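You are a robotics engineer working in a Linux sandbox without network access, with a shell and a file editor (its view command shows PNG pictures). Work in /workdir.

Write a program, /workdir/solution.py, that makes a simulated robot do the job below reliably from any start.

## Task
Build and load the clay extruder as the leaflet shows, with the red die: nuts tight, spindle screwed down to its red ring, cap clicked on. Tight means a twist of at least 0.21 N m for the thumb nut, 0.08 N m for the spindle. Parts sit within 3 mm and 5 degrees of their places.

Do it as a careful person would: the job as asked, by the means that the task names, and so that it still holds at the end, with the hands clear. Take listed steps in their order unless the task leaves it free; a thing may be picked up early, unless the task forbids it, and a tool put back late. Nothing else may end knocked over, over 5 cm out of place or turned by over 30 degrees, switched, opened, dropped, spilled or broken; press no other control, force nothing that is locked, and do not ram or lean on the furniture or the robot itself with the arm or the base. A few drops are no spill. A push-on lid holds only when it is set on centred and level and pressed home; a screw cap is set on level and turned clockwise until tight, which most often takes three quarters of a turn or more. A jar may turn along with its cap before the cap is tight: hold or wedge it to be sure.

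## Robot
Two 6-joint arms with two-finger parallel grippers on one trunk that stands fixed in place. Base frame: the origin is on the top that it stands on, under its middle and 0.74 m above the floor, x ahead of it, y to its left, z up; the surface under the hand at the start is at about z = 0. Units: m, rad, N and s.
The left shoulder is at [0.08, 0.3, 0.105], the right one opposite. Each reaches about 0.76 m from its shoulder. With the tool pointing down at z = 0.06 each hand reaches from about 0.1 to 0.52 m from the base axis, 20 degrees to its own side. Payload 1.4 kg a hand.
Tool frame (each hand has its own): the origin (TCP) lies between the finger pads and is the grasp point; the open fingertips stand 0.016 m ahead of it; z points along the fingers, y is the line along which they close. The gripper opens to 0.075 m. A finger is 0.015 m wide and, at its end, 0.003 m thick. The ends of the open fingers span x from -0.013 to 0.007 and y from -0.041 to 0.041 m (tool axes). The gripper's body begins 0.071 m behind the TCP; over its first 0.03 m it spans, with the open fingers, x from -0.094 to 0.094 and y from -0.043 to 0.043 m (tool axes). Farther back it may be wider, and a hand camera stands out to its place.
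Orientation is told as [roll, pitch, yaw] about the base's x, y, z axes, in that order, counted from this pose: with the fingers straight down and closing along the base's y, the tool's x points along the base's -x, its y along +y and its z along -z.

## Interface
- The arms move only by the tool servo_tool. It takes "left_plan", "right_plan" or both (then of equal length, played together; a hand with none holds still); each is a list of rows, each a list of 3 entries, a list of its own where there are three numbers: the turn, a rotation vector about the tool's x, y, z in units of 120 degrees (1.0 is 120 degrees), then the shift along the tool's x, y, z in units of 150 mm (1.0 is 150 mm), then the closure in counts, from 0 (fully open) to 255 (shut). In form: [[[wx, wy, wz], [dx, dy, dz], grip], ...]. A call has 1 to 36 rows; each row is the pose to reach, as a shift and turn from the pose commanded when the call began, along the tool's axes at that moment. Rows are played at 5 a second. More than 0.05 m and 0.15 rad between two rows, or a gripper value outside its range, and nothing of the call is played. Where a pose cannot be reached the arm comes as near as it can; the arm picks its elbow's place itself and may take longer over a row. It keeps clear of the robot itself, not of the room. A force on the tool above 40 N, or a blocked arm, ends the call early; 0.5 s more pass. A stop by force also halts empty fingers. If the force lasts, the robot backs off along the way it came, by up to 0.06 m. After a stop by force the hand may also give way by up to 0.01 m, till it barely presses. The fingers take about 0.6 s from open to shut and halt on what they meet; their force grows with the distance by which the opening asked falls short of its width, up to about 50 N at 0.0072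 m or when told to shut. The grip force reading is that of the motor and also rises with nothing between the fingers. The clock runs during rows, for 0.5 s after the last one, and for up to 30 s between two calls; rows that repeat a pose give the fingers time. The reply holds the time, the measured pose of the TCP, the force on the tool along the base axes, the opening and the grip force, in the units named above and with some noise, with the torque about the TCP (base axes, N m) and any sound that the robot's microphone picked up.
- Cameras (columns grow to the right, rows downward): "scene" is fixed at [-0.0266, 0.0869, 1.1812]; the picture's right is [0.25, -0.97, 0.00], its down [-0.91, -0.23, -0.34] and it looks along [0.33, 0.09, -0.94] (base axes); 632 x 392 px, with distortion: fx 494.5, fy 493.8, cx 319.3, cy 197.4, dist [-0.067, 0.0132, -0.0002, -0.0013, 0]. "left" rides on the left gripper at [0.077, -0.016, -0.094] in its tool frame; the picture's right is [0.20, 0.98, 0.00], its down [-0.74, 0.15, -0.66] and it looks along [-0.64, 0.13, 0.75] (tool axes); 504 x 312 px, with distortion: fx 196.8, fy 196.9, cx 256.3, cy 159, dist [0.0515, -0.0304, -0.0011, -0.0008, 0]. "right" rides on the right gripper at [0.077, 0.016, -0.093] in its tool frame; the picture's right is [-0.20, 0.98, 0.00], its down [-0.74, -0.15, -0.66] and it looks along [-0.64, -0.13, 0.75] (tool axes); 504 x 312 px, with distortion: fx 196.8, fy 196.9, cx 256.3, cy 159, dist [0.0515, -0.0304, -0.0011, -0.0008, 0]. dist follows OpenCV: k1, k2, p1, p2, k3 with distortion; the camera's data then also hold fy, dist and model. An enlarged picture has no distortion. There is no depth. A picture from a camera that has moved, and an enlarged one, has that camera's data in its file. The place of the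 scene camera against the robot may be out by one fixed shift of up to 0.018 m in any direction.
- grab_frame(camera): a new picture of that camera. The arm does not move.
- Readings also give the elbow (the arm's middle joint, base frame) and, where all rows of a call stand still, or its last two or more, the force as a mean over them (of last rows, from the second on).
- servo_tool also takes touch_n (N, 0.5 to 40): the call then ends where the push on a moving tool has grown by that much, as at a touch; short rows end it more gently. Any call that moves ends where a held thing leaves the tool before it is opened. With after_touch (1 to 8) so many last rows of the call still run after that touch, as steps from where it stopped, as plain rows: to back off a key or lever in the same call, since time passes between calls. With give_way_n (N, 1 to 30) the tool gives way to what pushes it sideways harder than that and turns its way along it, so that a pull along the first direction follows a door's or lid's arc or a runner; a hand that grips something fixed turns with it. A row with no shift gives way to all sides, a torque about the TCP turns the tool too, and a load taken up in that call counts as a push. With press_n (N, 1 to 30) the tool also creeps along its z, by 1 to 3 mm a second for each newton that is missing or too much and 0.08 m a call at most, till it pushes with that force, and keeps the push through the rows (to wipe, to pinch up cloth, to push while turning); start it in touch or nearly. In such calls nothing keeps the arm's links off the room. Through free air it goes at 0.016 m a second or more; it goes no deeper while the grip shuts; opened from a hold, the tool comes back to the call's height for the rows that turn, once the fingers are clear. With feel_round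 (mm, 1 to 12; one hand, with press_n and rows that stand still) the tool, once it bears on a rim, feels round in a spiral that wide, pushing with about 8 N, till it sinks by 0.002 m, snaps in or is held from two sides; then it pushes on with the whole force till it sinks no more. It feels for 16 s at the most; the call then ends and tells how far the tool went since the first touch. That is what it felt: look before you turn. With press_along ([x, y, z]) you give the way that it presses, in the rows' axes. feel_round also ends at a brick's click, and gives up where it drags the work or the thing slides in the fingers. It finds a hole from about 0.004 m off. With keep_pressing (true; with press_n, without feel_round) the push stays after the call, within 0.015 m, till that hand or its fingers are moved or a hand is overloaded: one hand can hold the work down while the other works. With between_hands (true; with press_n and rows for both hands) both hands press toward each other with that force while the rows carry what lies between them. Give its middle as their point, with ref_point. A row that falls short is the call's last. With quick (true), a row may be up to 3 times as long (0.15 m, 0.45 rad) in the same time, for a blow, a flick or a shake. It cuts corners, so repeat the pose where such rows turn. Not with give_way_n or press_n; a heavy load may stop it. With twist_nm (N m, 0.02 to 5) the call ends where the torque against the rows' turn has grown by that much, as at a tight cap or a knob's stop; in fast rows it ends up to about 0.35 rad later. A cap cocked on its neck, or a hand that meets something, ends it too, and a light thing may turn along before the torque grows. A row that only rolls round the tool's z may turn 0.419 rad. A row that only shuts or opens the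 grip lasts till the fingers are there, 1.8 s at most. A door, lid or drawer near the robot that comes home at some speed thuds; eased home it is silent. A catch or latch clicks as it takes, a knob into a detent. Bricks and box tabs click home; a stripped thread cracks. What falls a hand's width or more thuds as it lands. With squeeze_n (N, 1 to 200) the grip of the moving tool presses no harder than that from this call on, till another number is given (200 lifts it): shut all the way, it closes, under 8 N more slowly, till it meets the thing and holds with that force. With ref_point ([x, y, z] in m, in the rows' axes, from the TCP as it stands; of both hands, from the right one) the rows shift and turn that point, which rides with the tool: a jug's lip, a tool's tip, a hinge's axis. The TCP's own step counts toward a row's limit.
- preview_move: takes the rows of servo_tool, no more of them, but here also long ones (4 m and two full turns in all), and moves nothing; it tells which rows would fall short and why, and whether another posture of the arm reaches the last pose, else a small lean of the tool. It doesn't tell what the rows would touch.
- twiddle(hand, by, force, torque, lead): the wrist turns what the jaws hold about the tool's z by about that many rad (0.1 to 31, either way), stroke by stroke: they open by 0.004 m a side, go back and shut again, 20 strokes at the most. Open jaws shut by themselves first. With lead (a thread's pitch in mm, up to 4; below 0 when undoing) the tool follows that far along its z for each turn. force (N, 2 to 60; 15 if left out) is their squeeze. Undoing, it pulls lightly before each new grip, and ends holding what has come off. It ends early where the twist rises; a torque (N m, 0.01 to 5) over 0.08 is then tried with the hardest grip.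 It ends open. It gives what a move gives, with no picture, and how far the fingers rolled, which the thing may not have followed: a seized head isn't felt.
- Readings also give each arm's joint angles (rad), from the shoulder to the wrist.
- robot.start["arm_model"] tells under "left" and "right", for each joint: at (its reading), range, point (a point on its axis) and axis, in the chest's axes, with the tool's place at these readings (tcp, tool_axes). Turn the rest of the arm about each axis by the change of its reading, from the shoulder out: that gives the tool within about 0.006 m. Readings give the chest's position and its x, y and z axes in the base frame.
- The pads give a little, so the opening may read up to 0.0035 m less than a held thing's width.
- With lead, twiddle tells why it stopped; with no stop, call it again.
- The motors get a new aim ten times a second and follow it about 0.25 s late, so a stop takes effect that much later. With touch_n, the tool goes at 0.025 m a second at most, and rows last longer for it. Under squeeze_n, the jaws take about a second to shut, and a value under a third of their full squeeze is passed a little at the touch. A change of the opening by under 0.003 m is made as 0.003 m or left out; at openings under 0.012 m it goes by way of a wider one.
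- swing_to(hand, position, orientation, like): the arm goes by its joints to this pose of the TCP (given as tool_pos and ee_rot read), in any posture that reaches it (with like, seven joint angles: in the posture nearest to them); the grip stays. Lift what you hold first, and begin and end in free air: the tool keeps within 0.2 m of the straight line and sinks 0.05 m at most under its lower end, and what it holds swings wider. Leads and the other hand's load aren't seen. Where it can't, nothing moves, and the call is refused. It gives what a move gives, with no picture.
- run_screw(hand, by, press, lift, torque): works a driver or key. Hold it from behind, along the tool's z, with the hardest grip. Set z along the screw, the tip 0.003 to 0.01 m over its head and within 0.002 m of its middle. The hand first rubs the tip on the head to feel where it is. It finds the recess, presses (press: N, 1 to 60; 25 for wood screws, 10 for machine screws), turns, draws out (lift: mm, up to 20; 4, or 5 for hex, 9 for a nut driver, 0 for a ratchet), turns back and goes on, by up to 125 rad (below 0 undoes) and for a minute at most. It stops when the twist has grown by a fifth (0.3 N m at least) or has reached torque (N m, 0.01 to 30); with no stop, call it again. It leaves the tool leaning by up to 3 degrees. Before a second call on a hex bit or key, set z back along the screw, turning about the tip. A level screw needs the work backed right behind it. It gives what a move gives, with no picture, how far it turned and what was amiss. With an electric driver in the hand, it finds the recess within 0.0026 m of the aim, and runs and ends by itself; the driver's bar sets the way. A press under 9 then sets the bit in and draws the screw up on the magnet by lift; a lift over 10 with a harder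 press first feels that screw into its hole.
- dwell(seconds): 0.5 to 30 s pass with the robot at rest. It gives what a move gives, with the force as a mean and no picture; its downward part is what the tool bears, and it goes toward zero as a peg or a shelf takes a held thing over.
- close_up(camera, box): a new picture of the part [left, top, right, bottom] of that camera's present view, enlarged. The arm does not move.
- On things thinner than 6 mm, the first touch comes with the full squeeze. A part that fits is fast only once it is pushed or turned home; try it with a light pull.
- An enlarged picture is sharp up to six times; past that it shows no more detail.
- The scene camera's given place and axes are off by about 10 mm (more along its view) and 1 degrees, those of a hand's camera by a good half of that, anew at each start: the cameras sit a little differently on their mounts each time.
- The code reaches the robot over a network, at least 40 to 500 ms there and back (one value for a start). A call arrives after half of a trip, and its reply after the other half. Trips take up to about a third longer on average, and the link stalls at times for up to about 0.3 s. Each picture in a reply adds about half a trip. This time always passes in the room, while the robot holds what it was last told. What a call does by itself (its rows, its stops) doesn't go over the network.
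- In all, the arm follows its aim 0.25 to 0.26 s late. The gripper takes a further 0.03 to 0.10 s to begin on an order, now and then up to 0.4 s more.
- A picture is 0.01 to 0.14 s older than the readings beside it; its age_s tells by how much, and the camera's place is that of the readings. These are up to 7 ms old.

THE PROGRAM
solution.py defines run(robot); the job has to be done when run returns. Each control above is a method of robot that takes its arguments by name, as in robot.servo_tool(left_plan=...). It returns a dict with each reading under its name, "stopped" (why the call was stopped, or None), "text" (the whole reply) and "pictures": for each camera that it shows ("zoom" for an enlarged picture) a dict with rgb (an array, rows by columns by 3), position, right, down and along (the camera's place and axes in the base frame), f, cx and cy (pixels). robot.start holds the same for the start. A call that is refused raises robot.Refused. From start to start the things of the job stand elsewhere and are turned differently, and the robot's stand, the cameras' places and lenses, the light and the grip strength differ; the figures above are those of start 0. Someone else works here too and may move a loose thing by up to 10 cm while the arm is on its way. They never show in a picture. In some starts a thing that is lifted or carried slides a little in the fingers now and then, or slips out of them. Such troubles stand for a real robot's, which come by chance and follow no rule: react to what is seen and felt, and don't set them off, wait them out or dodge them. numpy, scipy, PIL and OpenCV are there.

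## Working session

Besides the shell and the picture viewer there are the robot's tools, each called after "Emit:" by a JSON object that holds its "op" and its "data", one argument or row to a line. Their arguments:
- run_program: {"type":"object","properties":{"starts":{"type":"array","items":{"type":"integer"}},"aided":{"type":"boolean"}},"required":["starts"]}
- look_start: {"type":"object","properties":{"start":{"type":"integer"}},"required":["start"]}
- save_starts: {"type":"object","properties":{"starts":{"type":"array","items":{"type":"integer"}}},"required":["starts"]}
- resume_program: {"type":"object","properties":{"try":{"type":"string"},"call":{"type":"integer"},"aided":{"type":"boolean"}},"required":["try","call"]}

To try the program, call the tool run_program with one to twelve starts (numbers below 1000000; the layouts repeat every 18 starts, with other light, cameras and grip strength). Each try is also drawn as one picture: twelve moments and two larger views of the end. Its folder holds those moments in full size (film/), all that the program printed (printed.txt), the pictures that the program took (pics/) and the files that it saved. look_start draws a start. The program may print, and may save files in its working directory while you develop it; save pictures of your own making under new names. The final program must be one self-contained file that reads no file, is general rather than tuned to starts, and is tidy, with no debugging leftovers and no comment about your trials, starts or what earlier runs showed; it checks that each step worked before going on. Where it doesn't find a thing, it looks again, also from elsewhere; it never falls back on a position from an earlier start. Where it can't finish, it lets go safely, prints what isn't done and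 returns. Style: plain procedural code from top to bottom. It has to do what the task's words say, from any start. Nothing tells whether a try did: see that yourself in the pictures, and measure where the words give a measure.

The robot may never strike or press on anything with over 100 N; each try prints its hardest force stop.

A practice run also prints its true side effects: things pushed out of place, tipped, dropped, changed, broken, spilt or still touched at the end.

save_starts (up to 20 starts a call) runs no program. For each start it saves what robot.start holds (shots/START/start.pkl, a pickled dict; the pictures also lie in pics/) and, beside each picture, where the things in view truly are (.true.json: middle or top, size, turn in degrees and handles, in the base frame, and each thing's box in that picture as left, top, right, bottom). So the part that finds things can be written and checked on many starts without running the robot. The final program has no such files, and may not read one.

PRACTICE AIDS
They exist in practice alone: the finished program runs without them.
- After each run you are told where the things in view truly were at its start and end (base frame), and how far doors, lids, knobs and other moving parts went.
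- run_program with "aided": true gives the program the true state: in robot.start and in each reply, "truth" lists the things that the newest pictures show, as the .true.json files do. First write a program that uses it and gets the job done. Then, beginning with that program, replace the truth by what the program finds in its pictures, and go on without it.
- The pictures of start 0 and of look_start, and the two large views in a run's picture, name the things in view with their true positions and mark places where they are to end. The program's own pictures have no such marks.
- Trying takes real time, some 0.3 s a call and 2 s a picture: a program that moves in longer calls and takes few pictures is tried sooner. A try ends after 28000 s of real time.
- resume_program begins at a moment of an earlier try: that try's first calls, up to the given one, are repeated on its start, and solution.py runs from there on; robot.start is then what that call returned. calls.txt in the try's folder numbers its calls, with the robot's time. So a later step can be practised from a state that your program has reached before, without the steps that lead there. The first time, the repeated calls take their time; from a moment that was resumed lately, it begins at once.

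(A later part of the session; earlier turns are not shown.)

```bash
cd /workdir; wc -l src/*
```

```text
    63 src/1_geometry.py
   102 src/2_shapes.py
   154 src/3_fit.py
   128 src/4_arm.py
   130 src/5_motion.py
   295 src/6_find.py
   206 src/7_route.py
   115 src/8_calibrate.py
   181 src/9_grasp.py
   286 src/A_handle.py
    97 src/B_screw.py
   274 src/C_job.py
  2031 total
```

```bash
cd /workdir && ls runs/081_start108 | head -30; cut -c1-220 runs/081_start108/log.txt | head -150
```

```text
calls.txt
checks.txt
film
film.png
fit_000_die.png
fit_001_die.png
fit_002_die.png
fit_003_die.png
fit_004_guide.png
fit_005_in_die.png
fit_006_check_barre_28.png
fit_007_barrel.png
fit_008_barrel.png
fit_009_barrel.png
fit_010_guide.png
fit_011_in_barrel.png
fit_012_slug.png
fit_013_slug.png
fit_014_slug.png
fit_015_guide.png
fit_016_check_slug_00.png
fit_017_slug.png
fit_018_slug.png
fit_019_slug.png
fit_020_guide.png
fit_021_in_barrel.png
fit_022_piston.png
fit_023_piston.png
fit_024_piston.png
fit_025_guide.png
# calibrate 78.8
# take_stock 195.0
  not seen yellow die kept
  not seen crosshead kept
  not seen spindle kept
  not seen cap kept
  not seen handle kept
  not seen handle kept
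  not seen piston kept
  not seen slug kept
  at search < take_stock t 350.0
Setback: the barrel is not to be found.
# seat_die 350.0
  not seen yellow die kept
  fallen 362 left tipped barrel  0.16 [553. 669.  29.] tilt 90 
  fallen 362 left tipped barrel  0.16 [552. 669.  28.] tilt 90 
  fallen 362 left tipped barrel  0.11 [551. 671.  28.] tilt 90 
  fallen 362 left tipped barrel  0.14 [550. 513.  28.] tilt 90 
  detour die room 11.7 lean 6 [120. 540.   0.]
  held 411 die gap 43.9 fit 0.94/158 [-3.5  0.3 13.8] lean 5.2 side 0.2 yaw -31 
  grasp 362 die True lean 6 [359.5 543.1   0. ] at -0 yaw 30  gap 43.9
  laid [120.  538.6  25.8]
  fallen 429 left tipped barrel  0.10 [550. 712.  28.] tilt 90 
  fallen 429 left tipped barrel  0.19 [549. 684.  28.] tilt 90 
  held 467 die gap 43.9 fit 0.96/155 [-0.4  0.3 13.6] lean -10.8 side 0.0 yaw -1 
  grasp 429 die True lean 10 [121.3 542.6   1.2] at 0 yaw -0  gap 43.9
  held 492 die gap 43.9 fit 0.97/158 [-0.4  0.3 13.4] lean -10.5 side 0.3 yaw -1 
  held 496 die gap 43.9 fit 0.96/160 [-0.3  0.3 13.4] lean -10.5 side 0.1 yaw -1 
  guide stand [-0.6 -0.3  0.5] 0.72/207
  lower die n=1 sight [ 0.1  0.6 -0.3] [-0.   0.6  6.7] >-2 [-0.1  0.6 -0.3 -0.   0.   0.2] [-1.1  0.1  2. ]
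  inspect die [-0.4  0.1  0.5  0.3 -0.1  0. ] 1.00/142 []
# seat_barrel 515.6
  fallen 550 scene tipped barrel  0.15 [554. 717.  28.] tilt 90 
  fallen 576 scene tipped barrel  0.15 [554. 717.  28.] tilt 90 
  not seen slug kept
  fallen 608 left barrel  0.34 [467. 426.  43.] tilt 0 
  fallen 608 left tipped barrel CH 0.15 [ 77. 249.  28.] tilt 90 
  not seen slug kept
  fallen 638 left barrel listed 0.34 [465. 426.  43.] tilt 0 
  fallen 644 left barrel listed 0.29 [467. 426.  41.] tilt 0 
  held 658 barrel gap 55.4 fit 0.79/125 [-0.3  0.3 14.9] lean 33.7 side 0.1 yaw -0 
  grasp 638 barrel True lean 32 [467.4 425.5   0. ] at -2 yaw -0  gap 55.4
  held 665 barrel gap 55.4 fit 0.83/185 [-0.9  0.3 15.5] lean 33.3 side 0.1 yaw 0 
  held 668 barrel gap 55.4 fit 0.85/201 [-0.9  0.4 15.6] lean 33.3 side 0.2 yaw 0 
  guide stand [ 0.3 -0.5 -0. ] 0.61/92
  lower barrel n=1 sight [ 0.   0.9 -1.6] [0.1 0.5 9.1] >4 [-0.1  0.4  3.2] >-2 [-0.1  0.9 -1.6  0.1  0.1  0.1] [ 0.   0.4 -1. ]
  inspect barrel [-1.   0.2 -1.3 -0.1  0.3 -0. ] 0.87/159 []
# load_slug 678.7
  held 716 slug gap 41.3 fit 0.80/136 [-0.1  0.1 10.5] lean 7.2 side -0.0 yaw 75 
  grasp 691 slug True lean 8 [442.9 267.3   0. ] at 0 yaw -75  gap 41.3
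  held 725 slug gap 41.3 fit 0.95/145 [-0.1  0.2 10.3] lean 8.0 side 0.3 yaw -0 
  held 727 slug gap 41.3 fit 0.94/146 [-0.1  0.2 10.3] lean 8.2 side 0.3 yaw -0 
  guide stand [ 0.5 -0.9 -0.2] 0.75/172
  lower slug n=1 sight [ 0.4 -0.2 -3.6] [ 0.4  0.2 15.2] >7 [1.6 0.2 5.9] >-2 [ 0.4 -0.1 -3.6  0.1  0.3  0.1] [ 0.1  1.  -0.7]
  bore 0.34
# load_slug 740.5
  not seen block kept
  not seen slug FORGOTTEN
  grasp 746 slug False lean 12 [522.6 210.1   0. ] at -0 yaw -15  gap 56.9
  held 781 slug gap 41.1 fit 0.77/138 [ 1.9  0.3 11.7] lean 22.5 side 0.2 yaw 15 
  grasp 760 slug True lean 24 [584.3 157.    0. ] at -0 yaw -15  gap 41.1
  held 789 slug gap 41.1 fit 0.93/155 [ 2.   0.2 11.6] lean 22.5 side -0.0 yaw 0 
  held 791 slug gap 41.1 fit 0.93/152 [ 2.   0.2 11.5] lean 22.8 side -0.1 yaw 0 
  guide stand [ 0.4 -0.2 -0.1] 0.62/117
  lower slug n=1 sight [ 0.4 -0.3 -3.4] [ 0.1 -0.4 15.2] >7 [ 0.4 -0.1  6.3] >-2 [ 0.4 -0.3 -3.4  0.   0.4 -0.1] [ 1.8  0.2 -0.3]
  bore 0.39
# centre_slugs 802.9
  inspect barrel [-1.  -0.3 -2.  -0.1  0.8 -0. ] 0.93/124 []
# seat_piston 844.6
  not seen green die kept
  held 871 piston gap 20.8 fit 0.98/161 [ 0.3  0.3 11.2] lean 12.6 side 0.0 yaw -45 
  grasp 852 piston True lean 12 [345.3 639.6   0. ] at -0 yaw 45  gap 20.8
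  held 884 piston gap 20.8 fit 0.98/143 [ 0.3  0.3 11.2] lean 12.7 side 0.2 yaw 0 
  held 886 piston gap 20.8 fit 0.99/143 [ 0.1  0.4 11.3] lean 13.1 side 0.3 yaw 0 
  guide stand [ 0.3 -0.2 -0.1] 0.68/149
  lower piston n=1 sight [-0.8  0.1 -0.5] [ 0.8  0.2 20.3] >14 [ 0.6 -0.  11.5] >6 [0.5 0.1 4.9] >-2 [-0.8  0.  -0.5  0.   0.1  0. ] [0.3 0.3 0.4]
  bore 1.19
# seat_crosshead 909.0
  not seen spindle kept
  held 934 crosshead gap 31.7 fit 0.99/160 [0.9 0.  9.8] lean -0.3 side -0.2 yaw -180 
  grasp 916 crosshead True lean 0 [282.2  56.8   0. ] at 0 yaw 180  gap 31.7
  held 944 crosshead gap 31.7 fit 0.91/141 [ 0.9  0.1 10.1] lean -0.7 side -0.4 yaw -0 
  held 946 crosshead gap 31.7 fit 0.93/154 [ 0.9  0.  10.1] lean -0.6 side -0.5 yaw -0 
  guide stand [ 0.3 -0.4  0.1] 0.96/52
  lower crosshead n=1 sight [ 0.5  0.4 -0.5] [-0.1 -0.3  8.3] >4 [ 0.3 -0.1  3.5] >-2 [ 0.6 -0.3 -0.5  0.  -0.1 -0. ] [ 0.4 -1.3 -2.3]
  inspect crosshead [ 0.9 -0.7 -1.2 -0.4 -2.5  0.1] 0.96/94 []
# fasten_nut 958.4
  not seen block kept
  held 984 nut gap 27.3 fit 0.97/118 [-0.3  0.3 10.5] lean 30.5 side -0.2 yaw 45 
  grasp 965 nut True lean 30 [384.4 -52.9   0. ] at -0 yaw -45  gap 27.3
  held 996 nut gap 27.3 fit 0.93/114 [-0.3  0.3 10.5] lean 30.6 side -0.1 yaw 0 
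  held 998 nut gap 27.3 fit 0.97/116 [-0.3  0.3 10.6] lean 30.5 side -0.1 yaw 0 
  lower nut n=1 sight [ 1.1 -0.  -1.5] [ 0.8  1.  10.7] >5 [0.9 0.9 2.8] >-2 [ 0.2  1.1 -1.5  0.  -0.  -0.1] [-0.5  0.2 -0.8]
124 124 124 124 124 124 124 124 124 124 123 124 124 124 124 124 125 121 116~ 1! 1! 71~ [True 0.72 1]   inspect nut [ 0.3  1.1 -1.4 -0.4  0.2 -0. ] 0.97/106 []
# fasten_nut 1391.2
  not seen spindle kept
  held 1417 nut gap 27.3 fit 0.98/119 [ 0.   0.3 11.5] lean 30.2 side 0.2 yaw 60 
  grasp 1401 nut True lean 30 [222.5 -30.4   0. ] at -0 yaw -60  gap 27.3
  held 1428 nut gap 27.3 fit 0.98/118 [-0.   0.3 11.6] lean 30.2 side 0.1 yaw 0 
  held 1430 nut gap 27.3 fit 0.97/116 [ 0.   0.3 11.6] lean 30.2 side 0.1 yaw 0 
  lower nut n=1 sight [ 1.1 -0.1 -1.2] [-0.6  0.9 11.1] >5 [1.  0.4 2.7] >-2 [ 0.7  0.8 -1.2  0.1  0.1 -0. ] [ 1.4 -1.2  2.3]
120 120 120 120 120 120 120 120 120 120 120 120 120 120 120 120 120 120 119~ 71~ 75~ [True 0.76 0]   inspect nut [ 0.7  1.  -1.2 -0.2  0.5  0. ] 0.94/101 []
# fasten_spindle 1798.6
  not seen cap kept
  held 1832 spindle gap 27.0 fit 0.72/123 [-1.   0.4  7.8] lean 60.5 side -0.7 yaw 9 
  grasp 1807 spindle True lean 60 [213.6 132.2   5.5] at 4 yaw -8  gap 27.0
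  held 1851 spindle gap 27.0 fit 0.77/125 [-1.3  0.5  8.6] lean 61.9 side -0.5 yaw 1 
  held 1853 spindle gap 27.0 fit 0.77/131 [-1.4  0.5  8.9] lean 62.1 side -0.4 yaw 1 
  guide crosshead [ 0.  -0.9 -0.7] 0.75/51
  lower spindle n=1 sight [ 2.4  0.6 -0.2] [0.4 1.7 8. ] >-2 [ 0.6  2.4 -0.2  0.5  0.2  0.2] [-0.3 -3.   1.9]
116 116 116 116 116 116 116 116 116 116 116 108! 116 113! 116 101! 116 116 117 116 116 116 5! 116 [True 0.38 3]   guide crosshead [-0.3 -0.1 -0.7] 0.82/51
  ring 3.8 []
# seat_handle 2282.6
  detour handle room 10.5 lean 12 [151.6 -58.5   0. ]
  held 2313 handle gap 26.8 fit 1.00/146 [ 0.2  0.1 10.9] lean 12.2 side -0.0 yaw 0 
  grasp 2290 handle True lean 12 [230.6 279.5   0. ] at -0 yaw -0  gap 26.8
  laid [153.8 -57.3  24.4]
  held 2361 handle gap 26.8 fit 0.88/147 [ 0.6  0.2 13.6] lean 48.2 side 0.2 yaw 0 
  grasp 2340 handle True lean 48 [152.2 -58.4   0. ] at -3 yaw -0  gap 26.8
  held 2378 handle gap 26.8 fit 0.89/150 [ 0.5  0.3 14. ] lean 48.2 side 0.3 yaw 0 
  held 2380 handle gap 26.8 fit 0.86/145 [ 0.4  0.3 14.1] lean 48.2 side 0.4 yaw 0 
  guide crosshead [-0.  -0.7 -0.4] 0.97/33
  lower handle n=1 sight [ 0.9  0.5 -0.1] [ 0.5  0.2 32.1] >24 [ 1.  -0.  23.3] >15 [ 1.   0.  14.2] >7 [0.7 0.3 5.4] >-2 [ 0.2  1.  -0.1  0.3 -0.2 -0.2] [ 0.3 -0.9  0.8]
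  inspect handle [ 1.   0.1 -0.9 -0.5 -0.1 -0.5] 0.98/126 []
# square_handle 2401.5
  inspect handle [ 0.1 -0.6  0.5  0.5 -2.   0.3] 0.70/112 []
# click_cap 2423.5
  held 2447 cap gap 20.5 fit 0.92/88 [ 0.3  0.3 11.4] lean 32.2 side 0.0 yaw -15 
  grasp 2430 cap True lean 32 [180.4 203.9   0. ] at -1 yaw 15  gap 20.5
  held 2463 cap gap 20.5 fit 0.98/99 [ 0.2  0.3 11.6] lean 32.3 side -0.1 yaw 0 
  held 2466 cap gap 20.5 fit 0.98/98 [ 0.2  0.3 11.6] lean 32.4 side -0.0 yaw -0 
  guide crosshead [-0.2 -1.1 -0.2] 1.00/50
  lower cap n=1 sight [ 0.9  0.4 -0.3] [ 0.   0.5 12.8] >5 [0.7 0.2 5.3] >-2 [ 0.8  0.5 -0.3  0.1 -0.4  0.1] [ 1.  -0.8  1.4]
  HEARD snap 2479.9
  inspect cap [-0.3 -0.8 -0.6  0.1 -0.5  0. ] 0.98/65 []
# stand_back 2485.5
The extruder is built and loaded.
```

```bash
cd /workdir && cat src/C_job.py
```

```text
# ---------------------------------------------------------------- the job

def get_ready(robot):
    """Swings both arms out of the scene camera's way, finds the things and returns the arm nearest to the stand."""
    arms = [new_arm(robot, hand) for hand in ('left', 'right')]
    survey = dict(arms[0])
    for arm in arms:
        rise(arm, .18)
    for swing in (1.9, 1.2, 0):
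        for arm in arms:
            follow(arm, divide(motors(arm), parked(arm, swing)))
        survey['reply'] = arms[1]['reply']
        scan(survey, 'scene')
        if not set(missing(survey)) - {'bag', 'block', 'green die', 'yellow die'}:
            break
    stands = [thing for thing in survey['things'] if thing['kind'] == 'stand']
    if not stands:
        raise Setback('the stand is not to be seen')
    stands[0]['pose'] = shift(*stands[0]['pose'][:3, 3]) @ spin(2, wrapped(heading(stands[0]['pose']), np.pi))
    arms.sort(key=lambda arm: norm(arm['foot'][:2, 3] - stands[0]['pose'][:2, 3]))
    follow(arms[1], divide(motors(arms[1]), parked(arms[1])))
    arms[0].update({name: survey[name] for name in ('things', 'bare', 'first view')}, stand=stands[0])
    return arms[0]


def take_stock(arm):
    """Finds the parts that the scene camera has missed, while the stand is still bare."""
    for kind in FREE:
        search(arm, kind, COUNTS[kind])


def confirm(arm, thing, seat, tolerance=.005):
    """Checks by sight that a listed part is at its seat, if need be from a second place.

    The arm's sag is least known in its reach ahead, so the whole stand is moved part of the way to where the part is seen.
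    """
    kind = thing['kind']
    for again in (False, True):
        if again:
            point_camera(arm, apply(seat, [0, 0, height_of(kind)]), .06, .13)
        found = inspect(arm, thing, seat)
        above = found['pose'][2, 3] - seat[2, 3]
        if found['score'] > .65 and -.006 < above < tolerance and found['pose'][2, 2] > np.cos(.09):
            thing['pose'], ahead = seat, np.clip(found['pose'][0, 3] - seat[0, 3], -.004, .004)
            for other in arm['things']:
                if other.get('seated') or other is arm['stand']:
                    other['pose'] = shift(.35 * ahead) @ other['pose']
            return
    if thing is not arm['thread']:
        forget(arm, thing)
    elif found['score'] > .65:
        thing['pose'][2, 3] = thing['end'] + above
    raise Setback(f'the {kind} is not seen at its seat')


def insert(arm, kind, height, guide):
    """Takes a part and lowers it along the stand's middle to this height. Returns its seat and the tool's pose there."""
    seat = stand_of(arm) @ shift(z=height)
    seat = seat @ spin(2, take(arm, kind, seat))
    goal = bring(arm, seat, guide)
    lower(arm, goal)
    return seat, goal


def seat_die(arm):
    seat, _ = insert(arm, 'die', .052, arm['stand'])
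    leave(arm)
    confirm(arm, list_seated(arm, 'die', seat), seat)


def seat_barrel(arm):
    seat, _ = insert(arm, 'barrel', .062, arm['stand'])
    leave(arm)
    confirm(arm, list_seated(arm, 'barrel', seat), seat)


def bore_lightness(arm):
    """How light the barrel's mouth looks against its rim."""
    rings = [apply(stand_of(arm), [(r * np.cos(a), r * np.sin(a), .147) for a in ALL_ROUND]) for r in (.019, .026)]
    view = look(arm, arm['hand'], rings[1], .01) or look(arm, arm['hand'])
    bore, rim = np.median(sample(view['smooth'], pixels(view, np.array(rings))).mean(-1), 1)
    return bore / rim


def load_slug(arm):
    insert(arm, 'slug', .134, arm['stand'])
    leave(arm)
    if bore_lightness(arm) > .8:
        raise Setback('the slug has not gone down the barrel')
    list_seated(arm, 'slug', stand_of(arm) @ shift(z=.068 + .03 * len(seated(arm, 'slug'))))


def centre_slugs(arm):
    """The slugs come to rest anywhere in the bore; moved to and fro within its play, the barrel nudges them to the middle."""
    barrel, gap = seated(arm, 'barrel')[0], .066
    goal = stand_of(arm) @ shift(z=.062) @ grip_pose('barrel', 0, np.radians(40))
    set_gap(arm, gap)
    travel(arm, joints_for(arm, leaned(arm, shift(z=.03) @ goal)))
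    plumb(arm, goal, .03, 0)
    settle(arm, goal)
    set_gap(arm, 0, squeeze_n=GRIPS['barrel'][3])
    middle = tool_now(arm)
    for way in (.0034, 0), (0, .004):
        for share in (-1, 1, -.5, 0):
            settle(arm, shift(*np.multiply(way, share)) @ middle, .0005 + .0013 * abs(share), 3)
    set_gap(arm, gap)
    rise(arm, .02)
    found = inspect(arm, barrel, barrel['pose'])
    if found['score'] > .65 and found['pose'][2, 2] < np.cos(.06):
        raise Setback('the barrel stands cocked')


def seat_piston(arm):
    seat, _ = insert(arm, 'piston', .128, arm['stand'])
    leave(arm)
    if bore_lightness(arm) < .8:
        raise Setback('the piston is not level with the mouth of the barrel')
    list_seated(arm, 'piston', seat)


def seat_crosshead(arm):
    """The wrist cannot hold it level that high, so it is started on the studs with a lean and slides down when let go."""
    stand = stand_of(arm)
    yaw = take(arm, 'crosshead', stand @ shift(z=.19) @ spin(1, -.22) @ spin(2, np.pi / 2))
    held = arm['held']['pose']
    tool = leaned(arm, stand @ shift(z=.199) @ spin(2, np.pi / 2 + yaw) @ inverse(held), held[:3, 3])
    lower(arm, bring(arm, shift(z=-FREE['crosshead'][0]) @ tool @ held, arm['stand']))
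    leave(arm)
    seat = stand @ shift(z=.167) @ spin(2, np.pi / 2)
    confirm(arm, list_seated(arm, 'crosshead', seat), seat, .008)


def screw_in(arm, kind, seat):
    """Screws a part of this kind down to the seat; one that is already on its thread is gripped again there."""
    if not arm['thread']:
        start_thread(arm, kind, seat, seated(arm, 'crosshead')[0] if kind == 'spindle' else None)
    screw_down(arm, arm['thread'])


def fasten_nut(arm):
    first = all(nut is arm['thread'] for nut in seated(arm, 'nut'))
    seat = stand_of(arm) @ shift(0, POST if first else -POST, .181)
    screw_in(arm, 'nut', seat)
    leave(arm)
    confirm(arm, arm['thread'], seat, .003)
    arm['thread'] = None


def ring_height(arm):
    """How far above the crosshead the spindle's red ring ends."""
    crosshead = seated(arm, 'crosshead')[0]
    top = apply(crosshead['pose'], [0, 0, .014])
    top = top + seen_shift(arm, crosshead, top)
    view = look(arm, arm['hand'], [top], .025) or look(arm, arm['hand'])
    facing, heights = (view['pose'][:3, 3] - top) * [1, 1, 0], np.arange(-.004, .022, .00025)
    tints = sample(view['tint'], pixels(view, top + .006 * facing / norm(facing) + heights[:, None] * [0, 0, 1])[None])[0]
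    return heights[tints[:, 0] > TINTS['red'][0] / 2].max(initial=-np.inf)


def fasten_spindle(arm):
    seat = stand_of(arm) @ shift(z=.1655)
    screw_in(arm, 'spindle', seat)
    ring = ring_height(arm)
    if not -.002 < ring < .0068:
        arm['thread']['pose'][2, 3] = arm['thread']['end'] + max(ring - .0025, 0)
        raise Setback('the red ring of the spindle is not at the crosshead')
    leave(arm)
    arm['thread'] = None


def seat_handle(arm):
    seat, _ = insert(arm, 'handle', .2385, seated(arm, 'crosshead')[0])
    leave(arm)
    confirm(arm, list_seated(arm, 'handle', seat), seat)


def square_handle(arm):
    """Turns the handle in line with the crosshead: the open fingertips push its wings until both touch."""
    handle, square = seated(arm, 'handle')[0], stand_of(arm) @ shift(z=.2385) @ spin(2, np.pi / 2)
    fingertips = spin(1, -.63) @ DOWNWARD @ shift(.006, 0, -.016)
    back, near, touch = [stand_of(arm) @ shift(x, 0, .2435) @ fingertips for x in (-.06, -.02, -.0045)]
    travel(arm, joints_for(arm, back))
    set_gap(arm, .055)
    settle(arm, back, .0015)
    glide(arm, near, .004)
    glide(arm, touch, .002)
    settle(arm, touch, tries=2)
    glide(arm, near)
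    glide(arm, shift(z=.02) @ back)
    found, handle['pose'] = inspect(arm, handle, square), square
    if found['score'] < .5 or abs(wrapped(heading(found['pose']) - heading(square), np.pi)) > .07:
        raise Setback('the handle is not in line with the crosshead')


def click_cap(arm):
    seat, goal = insert(arm, 'cap', .258, seated(arm, 'crosshead')[0])
    arm['heard'] = ''
    for push in (8, 13, 18, 24, 30, 34):
        follow(arm, aims_for(arm, [goal]), push=push)
        if 'snap' in arm['heard'] or 'click' in arm['heard']:
            break
    else:
        follow(arm, aims_for(arm, [goal]), push=-5)
        if tool_now(arm)[2, 3] > goal[2, 3] + .005:
            raise Setback('the cap does not click on')
    glide(arm, goal)
    leave(arm)
    confirm(arm, list_seated(arm, 'cap', seat), shift(z=-.001) @ seat)


def recover(arm):
    """Frees the hand after a setback, and looks where a part that it has lost may have fallen."""
    held = arm['held']
    if held and arm['thread']:
        leave(arm)
    elif held and is_holding(arm):
        if norm((tool_now(arm) - stand_of(arm))[:2, 3]) < .08:
            rise(arm, FREE[held['kind']][1])
        put_aside(arm)
    elif held:
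        arm['held'] = None
        arm['fallen'][upright(held['kind'])] = .6
        arm['changed'] = norm(GRID - tool_now(arm)[:2, 3], axis=-1) < .08
        call(arm, 'dwell', seconds=2)
        overlook(arm, tool_now(arm)[:3, 3])


def attempt(arm, step, tries=8):
    """Carries out a step, again after each setback. Returns whether it worked."""
    arm['barred'], arm['missed'] = [], []
    for number in range(tries):
        try:
            if number:
                recover(arm)
            step(arm)
            return True
        except Setback as setback:
            print(f'Setback: {setback}.')
    return False


STEPS = (('the red die', seat_die), ('the barrel', seat_barrel), ('the first slug', load_slug),
         ('the second slug', load_slug), ('the centring of the slugs', centre_slugs), ('the piston', seat_piston),
         ('the crosshead', seat_crosshead), ('the first nut', fasten_nut), ('the second nut', fasten_nut),
         ('the spindle', fasten_spindle), ('the handle', seat_handle), ('the turn of the handle', square_handle),
         ('the cap', click_cap))


def stand_back(arm):
    recover(arm)
    travel(arm, parked(arm, 1.2))


def open_hand(arm):
    set_gap(arm, .075)


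def run(robot):
    try:
        arm = get_ready(robot)
    except Setback as setback:
        print(f'Nothing is done: {setback}.')
        return
    undone = [name for name, _ in STEPS]
    if attempt(arm, calibrate):
        attempt(arm, take_stock, 1)
        for name, step in STEPS:
            if attempt(arm, step):
                undone.remove(name)
            elif step not in (centre_slugs, square_handle):
                break
    if not attempt(arm, stand_back, 2):
        attempt(arm, open_hand, 1)
    print('Not done: ' + ', '.join(undone) + '.' if undone else 'The extruder is built and loaded.')
```

View /workdir/runs/081_start108/film.png

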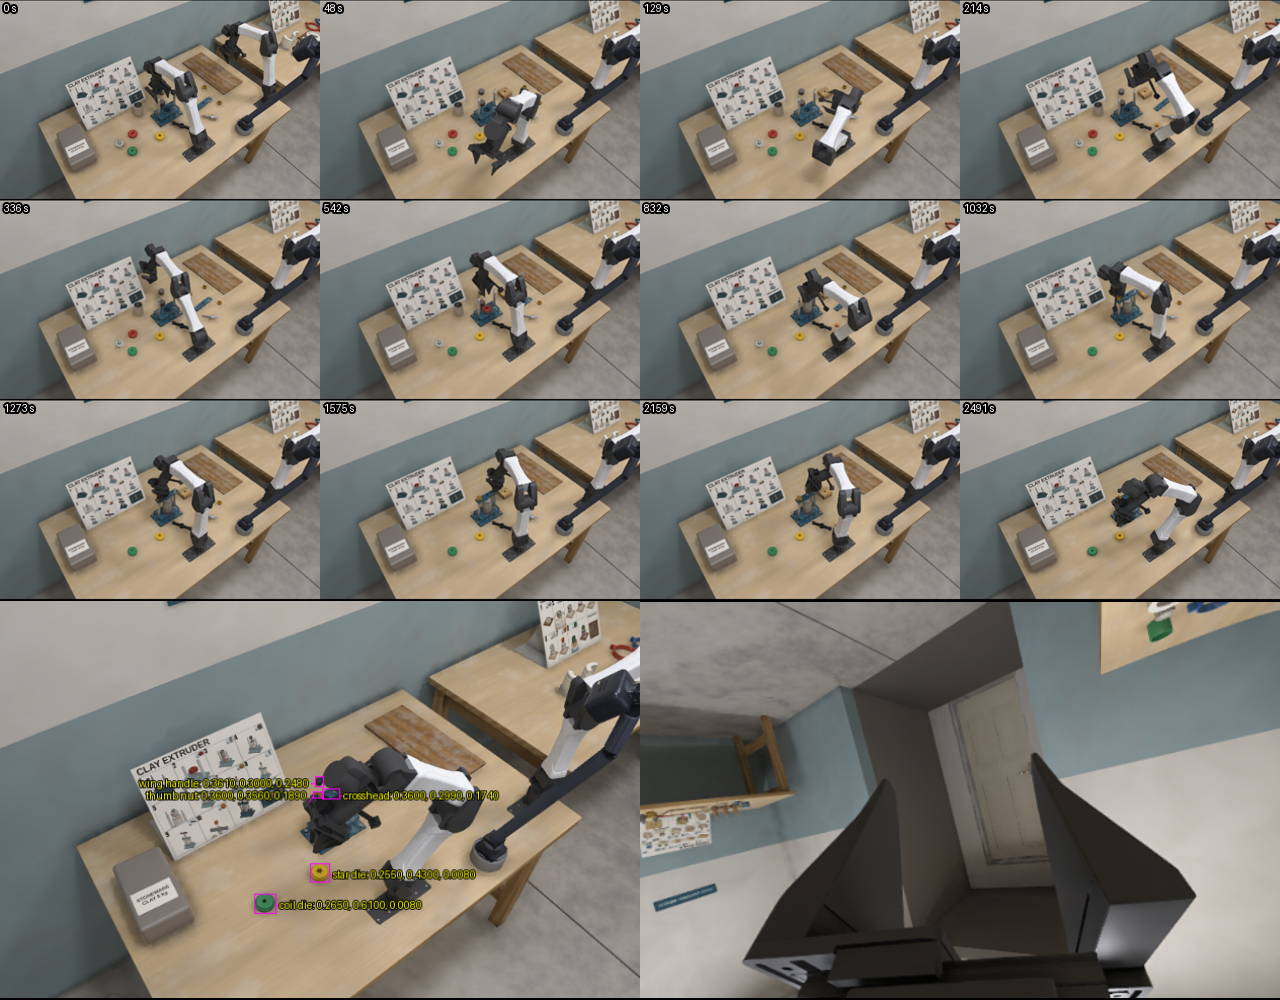

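```bash
cd /workdir && cut -c1-260 runs/081_start96/log.txt | grep -v "not seen.*kept" | sed -n 1,140p
```

```text
# calibrate 70.5
# take_stock 180.5
# seat_die 311.6
  held 340 die gap 44.0 fit 0.96/157 [-1.  -0.2 14.7] lean -10.9 side 0.0 yaw 0 
  grasp 323 die True lean 10 [109.9 470.1   0.5] at 0 yaw -0  gap 44.0
  held 360 die gap 44.0 fit 0.90/136 [-1.  -0.1 14.8] lean -11.3 side 0.2 yaw 0 
  held 364 die gap 44.0 fit 0.93/155 [-0.9 -0.2 14.4] lean -10.7 side 0.2 yaw -1 
  guide stand [ 0.3 -1.8  0.8] 0.72/220
  lower die n=1 sight [0.6 0.6 0.3] [0.1 0.5 7.5] >-2 [ 0.4  0.8  0.3  0.  -0.3  0. ] [-1.6 -0.7  0.6]
  inspect die [ 1.  -0.3  1.2  0.5 -0.4 -0. ] 0.99/140 []
# seat_barrel 379.3
  held 409 barrel gap 56.3 fit 0.91/152 [-3.1 -0.1 14.7] lean 27.8 side -0.2 yaw -45 
  grasp 384 barrel True lean 28 [500.8 336.    0. ] at -1 yaw 45  gap 56.3
  held 417 barrel gap 56.3 fit 0.87/200 [-2.8 -0.1 14.7] lean 28.3 side -0.5 yaw -0 
  held 419 barrel gap 56.3 fit 0.90/213 [-2.7 -0.1 14.2] lean 28.2 side -0.5 yaw -0 
  guide stand [ 1.  -0.4  0.6] 0.68/128
  lower barrel n=1 sight [-0.8  0.7 -0.7] [-1.   0.6  8.9] >4 [-0.5  0.1  3.2] >-2 [-0.9  0.6 -0.7 -0.   0.1  0.1] [ 0.8  0.4 -0.9]
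  inspect barrel [ 0.4  0.9 -0.5  0.3  0.2  0. ] 0.94/176 []
# load_slug 439.2
  held 465 slug gap 41.5 fit 0.73/133 [ 1.1  0.  10.7] lean 15.9 side 0.6 yaw -30 
  grasp 446 slug True lean 20 [497.7 584.    0. ] at -0 yaw 30  gap 41.5
  held 478 slug gap 41.5 fit 0.88/149 [ 1.4 -0.2  9.7] lean 17.9 side -0.1 yaw 1 
  held 480 slug gap 41.5 fit 0.94/153 [ 1.4 -0.2  9.5] lean 18.7 side -0.3 yaw 1 
  guide stand [ 0.6 -0.5  0.1] 0.65/132
  lower slug n=1 sight [ 0.7  0.6 -2.8] [ 0.4 -0.2 16.4] >7 [0.2 0.4 6.3] >-2 [ 0.6  0.7 -2.8 -0.1  0.4  0.1] [ 1.3 -0.7  0.9]
  bore 0.28
# load_slug 490.7
  not seen slug FORGOTTEN
  grasp 497 slug False lean 16 [401.9 640.    0. ] at -0 yaw 45  gap 57.1
  held 543 slug gap 41.7 fit 0.77/137 [ 0.1 -0.  12.6] lean 20.9 side 0.2 yaw -30 
  grasp 519 slug True lean 24 [492.2 612.6   0. ] at -0 yaw 30  gap 41.7
  held 555 slug gap 41.7 fit 0.94/159 [ 0.3 -0.1 12.1] lean 22.1 side -0.2 yaw 0 
  held 557 slug gap 41.7 fit 0.96/160 [ 0.4 -0.2 12. ] lean 22.3 side -0.3 yaw 0 
  guide stand [ 0.6 -0.   0.4] 0.61/120
  lower slug n=1 sight [-0.8  0.7 -3.7] [-0.5 -0.3 15.6] >7 [-0.3  0.4  6.2] >-2 [-0.9  0.6 -3.7  0.   0.5  0.1] [ 1.7  0.1 -0.4]
  bore 0.41
# centre_slugs 569.6
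  inspect barrel [ 0.1  0.2 -1.1  0.2  0.6  0. ] 0.97/115 []
# seat_piston 603.9
  held 638 piston gap 21.3 fit 0.84/139 [-2.6 -0.2 10. ] lean 12.5 side -0.6 yaw -30 
  grasp 612 piston True lean 12 [443.4 510.1   0. ] at -0 yaw 30  gap 21.3
  held 648 piston gap 21.3 fit 0.84/118 [-2.9 -0.5  9.9] lean 14.1 side -1.6 yaw -1 
  held 650 piston gap 21.3 fit 0.88/121 [-2.8 -0.5  9.9] lean 13.3 side -1.7 yaw -1 
  guide stand [ 0.6 -0.1  0.5] 0.72/167
  lower piston n=1 sight [-0.5 -0.4 -0.1] [-0.2 -0.3 21.6] >14 [-0.   0.1 13.4] >6 [-0.2 -0.   5. ] >-2 [-0.4 -0.5 -0.1 -0.  -0.  -0.1] [ 1.5 -0.4  0.8]
  bore 1.13
# seat_crosshead 664.4
  held 696 crosshead gap 31.8 fit 0.96/161 [ 2.  -0.2 11.4] lean 0.5 side -0.2 yaw -180 
  grasp 672 crosshead True lean 0 [121.  123.8   0. ] at 0 yaw 180  gap 31.8
  held 709 crosshead gap 31.8 fit 0.95/152 [ 2.2 -0.2 11.5] lean 0.0 side -0.4 yaw 0 
  held 711 crosshead gap 31.8 fit 0.96/153 [ 2.1 -0.2 11.5] lean 0.2 side -0.5 yaw 0 
  guide stand [ 0.3 -1.6  0.4] 0.97/60
  lower crosshead n=1 sight [ 0.3  0.8 -2.6] [-0.2  0.2  9. ] >4 [-0.7 -0.2  5.1] >-2 [-0.9 -0.1  5.1] >-4 [ 0.9  0.1 -2.6  0.  -0.6 -0.3] [ 0.  -0.1 -1.5]
  inspect crosshead [ 0.6 -1.2  1.2 -0.3 -1.1 -1.3] 0.95/92 []
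# fasten_nut 732.6
  held 761 nut gap 28.7 fit 0.90/140 [-0.5  0.1 11. ] lean 30.5 side -0.3 yaw 45 
  grasp 740 nut True lean 30 [299.2  45.9   0. ] at -0 yaw -45  gap 28.7
  held 774 nut gap 28.7 fit 0.90/142 [-0.6  0.1 11.1] lean 30.4 side -0.3 yaw 0 
  held 776 nut gap 28.7 fit 0.89/140 [-0.6  0.1 11.1] lean 30.4 side -0.3 yaw -0 
  lower nut n=8 sight [-0.1 -0.7 -1.6] [ 0.3  1.1 11.8] >5 [-0.4  0.4  7.5] >-2 [-1.   1.5  7.2] >-4 [-1.1  2.1  7.1] >11 [ 0.   0.3 11.2] >5 [-0.6  0.2  7.5] >3 [-0.6  0.   7.3] >-2 [-1.5  1.6  7.4] >-4 [-1.4  1.9  7.3] >11 [-0.3  2.7  9.4] >5 [-0.6  3.5  7.4
112 112 112 111 112 112 112 111 112 112 112 112 112 112 112 112 112 112 112 49! 101~ 51~ 27! [True 0.55 24]   inspect nut [ 0.4 -1.3  0.1 -1.   0.7 -0. ] 0.97/107 []
# fasten_nut 1260.9
  held 1290 nut gap 28.6 fit 0.94/151 [-0.4  0.2 12.1] lean 30.6 side -0.2 yaw -15 
  grasp 1268 nut True lean 30 [481.6 198.    0. ] at -0 yaw 15  gap 28.6
  held 1299 nut gap 28.6 fit 0.88/141 [-0.4  0.2 12.1] lean 30.5 side -0.2 yaw 0 
  held 1301 nut gap 28.6 fit 0.89/144 [-0.5  0.3 12.3] lean 30.3 side -0.0 yaw 0 
  lower nut n=4 sight [-0.  -0.9  0.2] [ 0.5  0.7 11.3] >5 [-0.9  1.   7.3] >-2 [-1.3  1.7  7. ] >-4 [-1.2  1.1  6.8] >11 [ 0.4  0.5 12.1] >5 [-1.2 -0.1  6.9] >-2 [-1.2 -0.2  6.7] >-4 [-1.1 -0.4  6.6] >11 [2.2 1.7 8.8] >5 [1.6 2.2 6.9] >-2 [1.2 2.4 6.8] >-4 [2
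112 112 111 112 112 113 111 112 112 112 112 112 112 113 112 98! 112 112 112 112 63! 10! 70! 50~ [True 0.66 16]   inspect nut [ 0.3 -0.7 -0.7 -0.1  0.6 -0. ] 0.94/102 []
# fasten_spindle 1759.6
  detour spindle room 7.1 lean 58 [315.3 106.1   5.5]
  held 1796 spindle gap 27.0 fit 0.68/103 [0.1 0.3 8.6] lean -57.3 side 0.8 yaw 172 
  grasp 1766 spindle True lean 58 [532.3  21.7   5.5] at 4 yaw -172  gap 27.0
  laid [248.5 106.8  20. ]
  held 1852 spindle gap 27.0 fit 0.92/153 [-2.5  0.7  9.9] lean 47.2 side 1.1 yaw -0 
  grasp 1821 spindle True lean 44 [314.7 106.6   5.5] at 3 yaw -0  gap 27.0
  held 1875 spindle gap 27.0 fit 0.86/144 [-2.1  0.4  8.9] lean 46.5 side 0.8 yaw -0 
  held 1877 spindle gap 27.0 fit 0.84/145 [-2.   0.4  8.8] lean 46.3 side 0.8 yaw -0 
  guide crosshead [ 1.5 -0.6 -0.2] 0.67/52
  lower spindle n=1 sight [ 2.6  0.3 -1.4] [0.5 1.1 7.9] >-2 [ 0.9  2.5 -1.4  0.3  0.1  0.4] [ 1.8 -1.3  0.6]
108 91! 108 108 108 108 108 108 108 108 108 108 108 108 108 108 108 108 108 108 107 2! 107 98! 107 107 [True 0.49 2]   guide crosshead [ 0.8 -0.5 -0.3] 0.85/56
  ring 4.0 []
# seat_handle 2306.0
  detour handle room 11.5 lean 6 [207.  -14.8   0. ]
  held 2338 handle gap 26.0 fit 1.00/128 [ 0.1 -0.1 11.3] lean 5.6 side -0.4 yaw -14 
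  grasp 2312 handle True lean 6 [228.5 331.1   0. ] at -0 yaw 14  gap 26.0
  laid [206.7 -13.6  24. ]
  held 2394 handle gap 26.9 fit 0.94/148 [-0.4 -0.  14.7] lean 49.2 side 0.3 yaw 0 
  grasp 2365 handle True lean 48 [207.  -14.8   0. ] at -3 yaw -0  gap 26.9
  held 2407 handle gap 26.9 fit 0.76/126 [ 1.   0.1 15.7] lean 51.0 side 0.5 yaw 0 
  held 2410 handle gap 26.9 fit 0.88/152 [-0.1  0.  14.4] lean 49.3 side 0.2 yaw 0 
  guide crosshead [ 1.8 -1.2 -0.2] 0.86/24
  lower handle n=2 sight [-0.5  1.   0.4] [ 0.  -0.4 32.7] >24 [ 0.5 -0.7 21.6] >15 [ 0.8 -0.5 18.6] >13 [ 1.  -0.8 18.6] >32 [-0.9 -1.1 30.7] >24 [-0.8 -1.  21.6] >15 [-0.8 -0.9 12.5] >7 [-0.6  0.   5.4] >-2 [-1.1  0.2  0.4  0.1 -0.3  0.2] [-0.7  0.3  0.9]
  inspect handle [ 2.1 -0.  -0.  -0.3 -0.5  0.1] 0.99/125 []
# square_handle 2450.0
  inspect handle [ 0.3 -1.   0.9  1.1  0.5  1.5] 0.70/115 []
# click_cap 2471.0
  held 2501 cap gap 20.7 fit 0.98/102 [ 0.6  0.1 11.2] lean 32.3 side -0.6 yaw 90 
  grasp 2476 cap True lean 32 [186.3 220.8   0. ] at -0 yaw -90  gap 20.7
  held 2513 cap gap 20.7 fit 0.92/100 [ 0.7  0.  11.2] lean 32.3 side -0.7 yaw -0 
  held 2515 cap gap 20.7 fit 0.91/96 [ 0.7  0.  11.1] lean 32.4 side -0.6 yaw -0 
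  guide crosshead [ 0.9 -1.1 -0.1] 0.98/46
  lower cap n=1 sight [ 0.6 -0.2  0.3] [ 1.2 -0.3 12.6] >5 [0.7 0.4 5.4] >-2 [ 0.6 -0.1  0.3  0.  -0.4 -0.1] [-0.3  0.1  1.3]
  HEARD snap 2534.7
  inspect cap [ 1.1 -1.3  0.1  0.2  0.8  0. ] 1.00/93 []
# stand_back 2539.7
The extruder is built and loaded.
```

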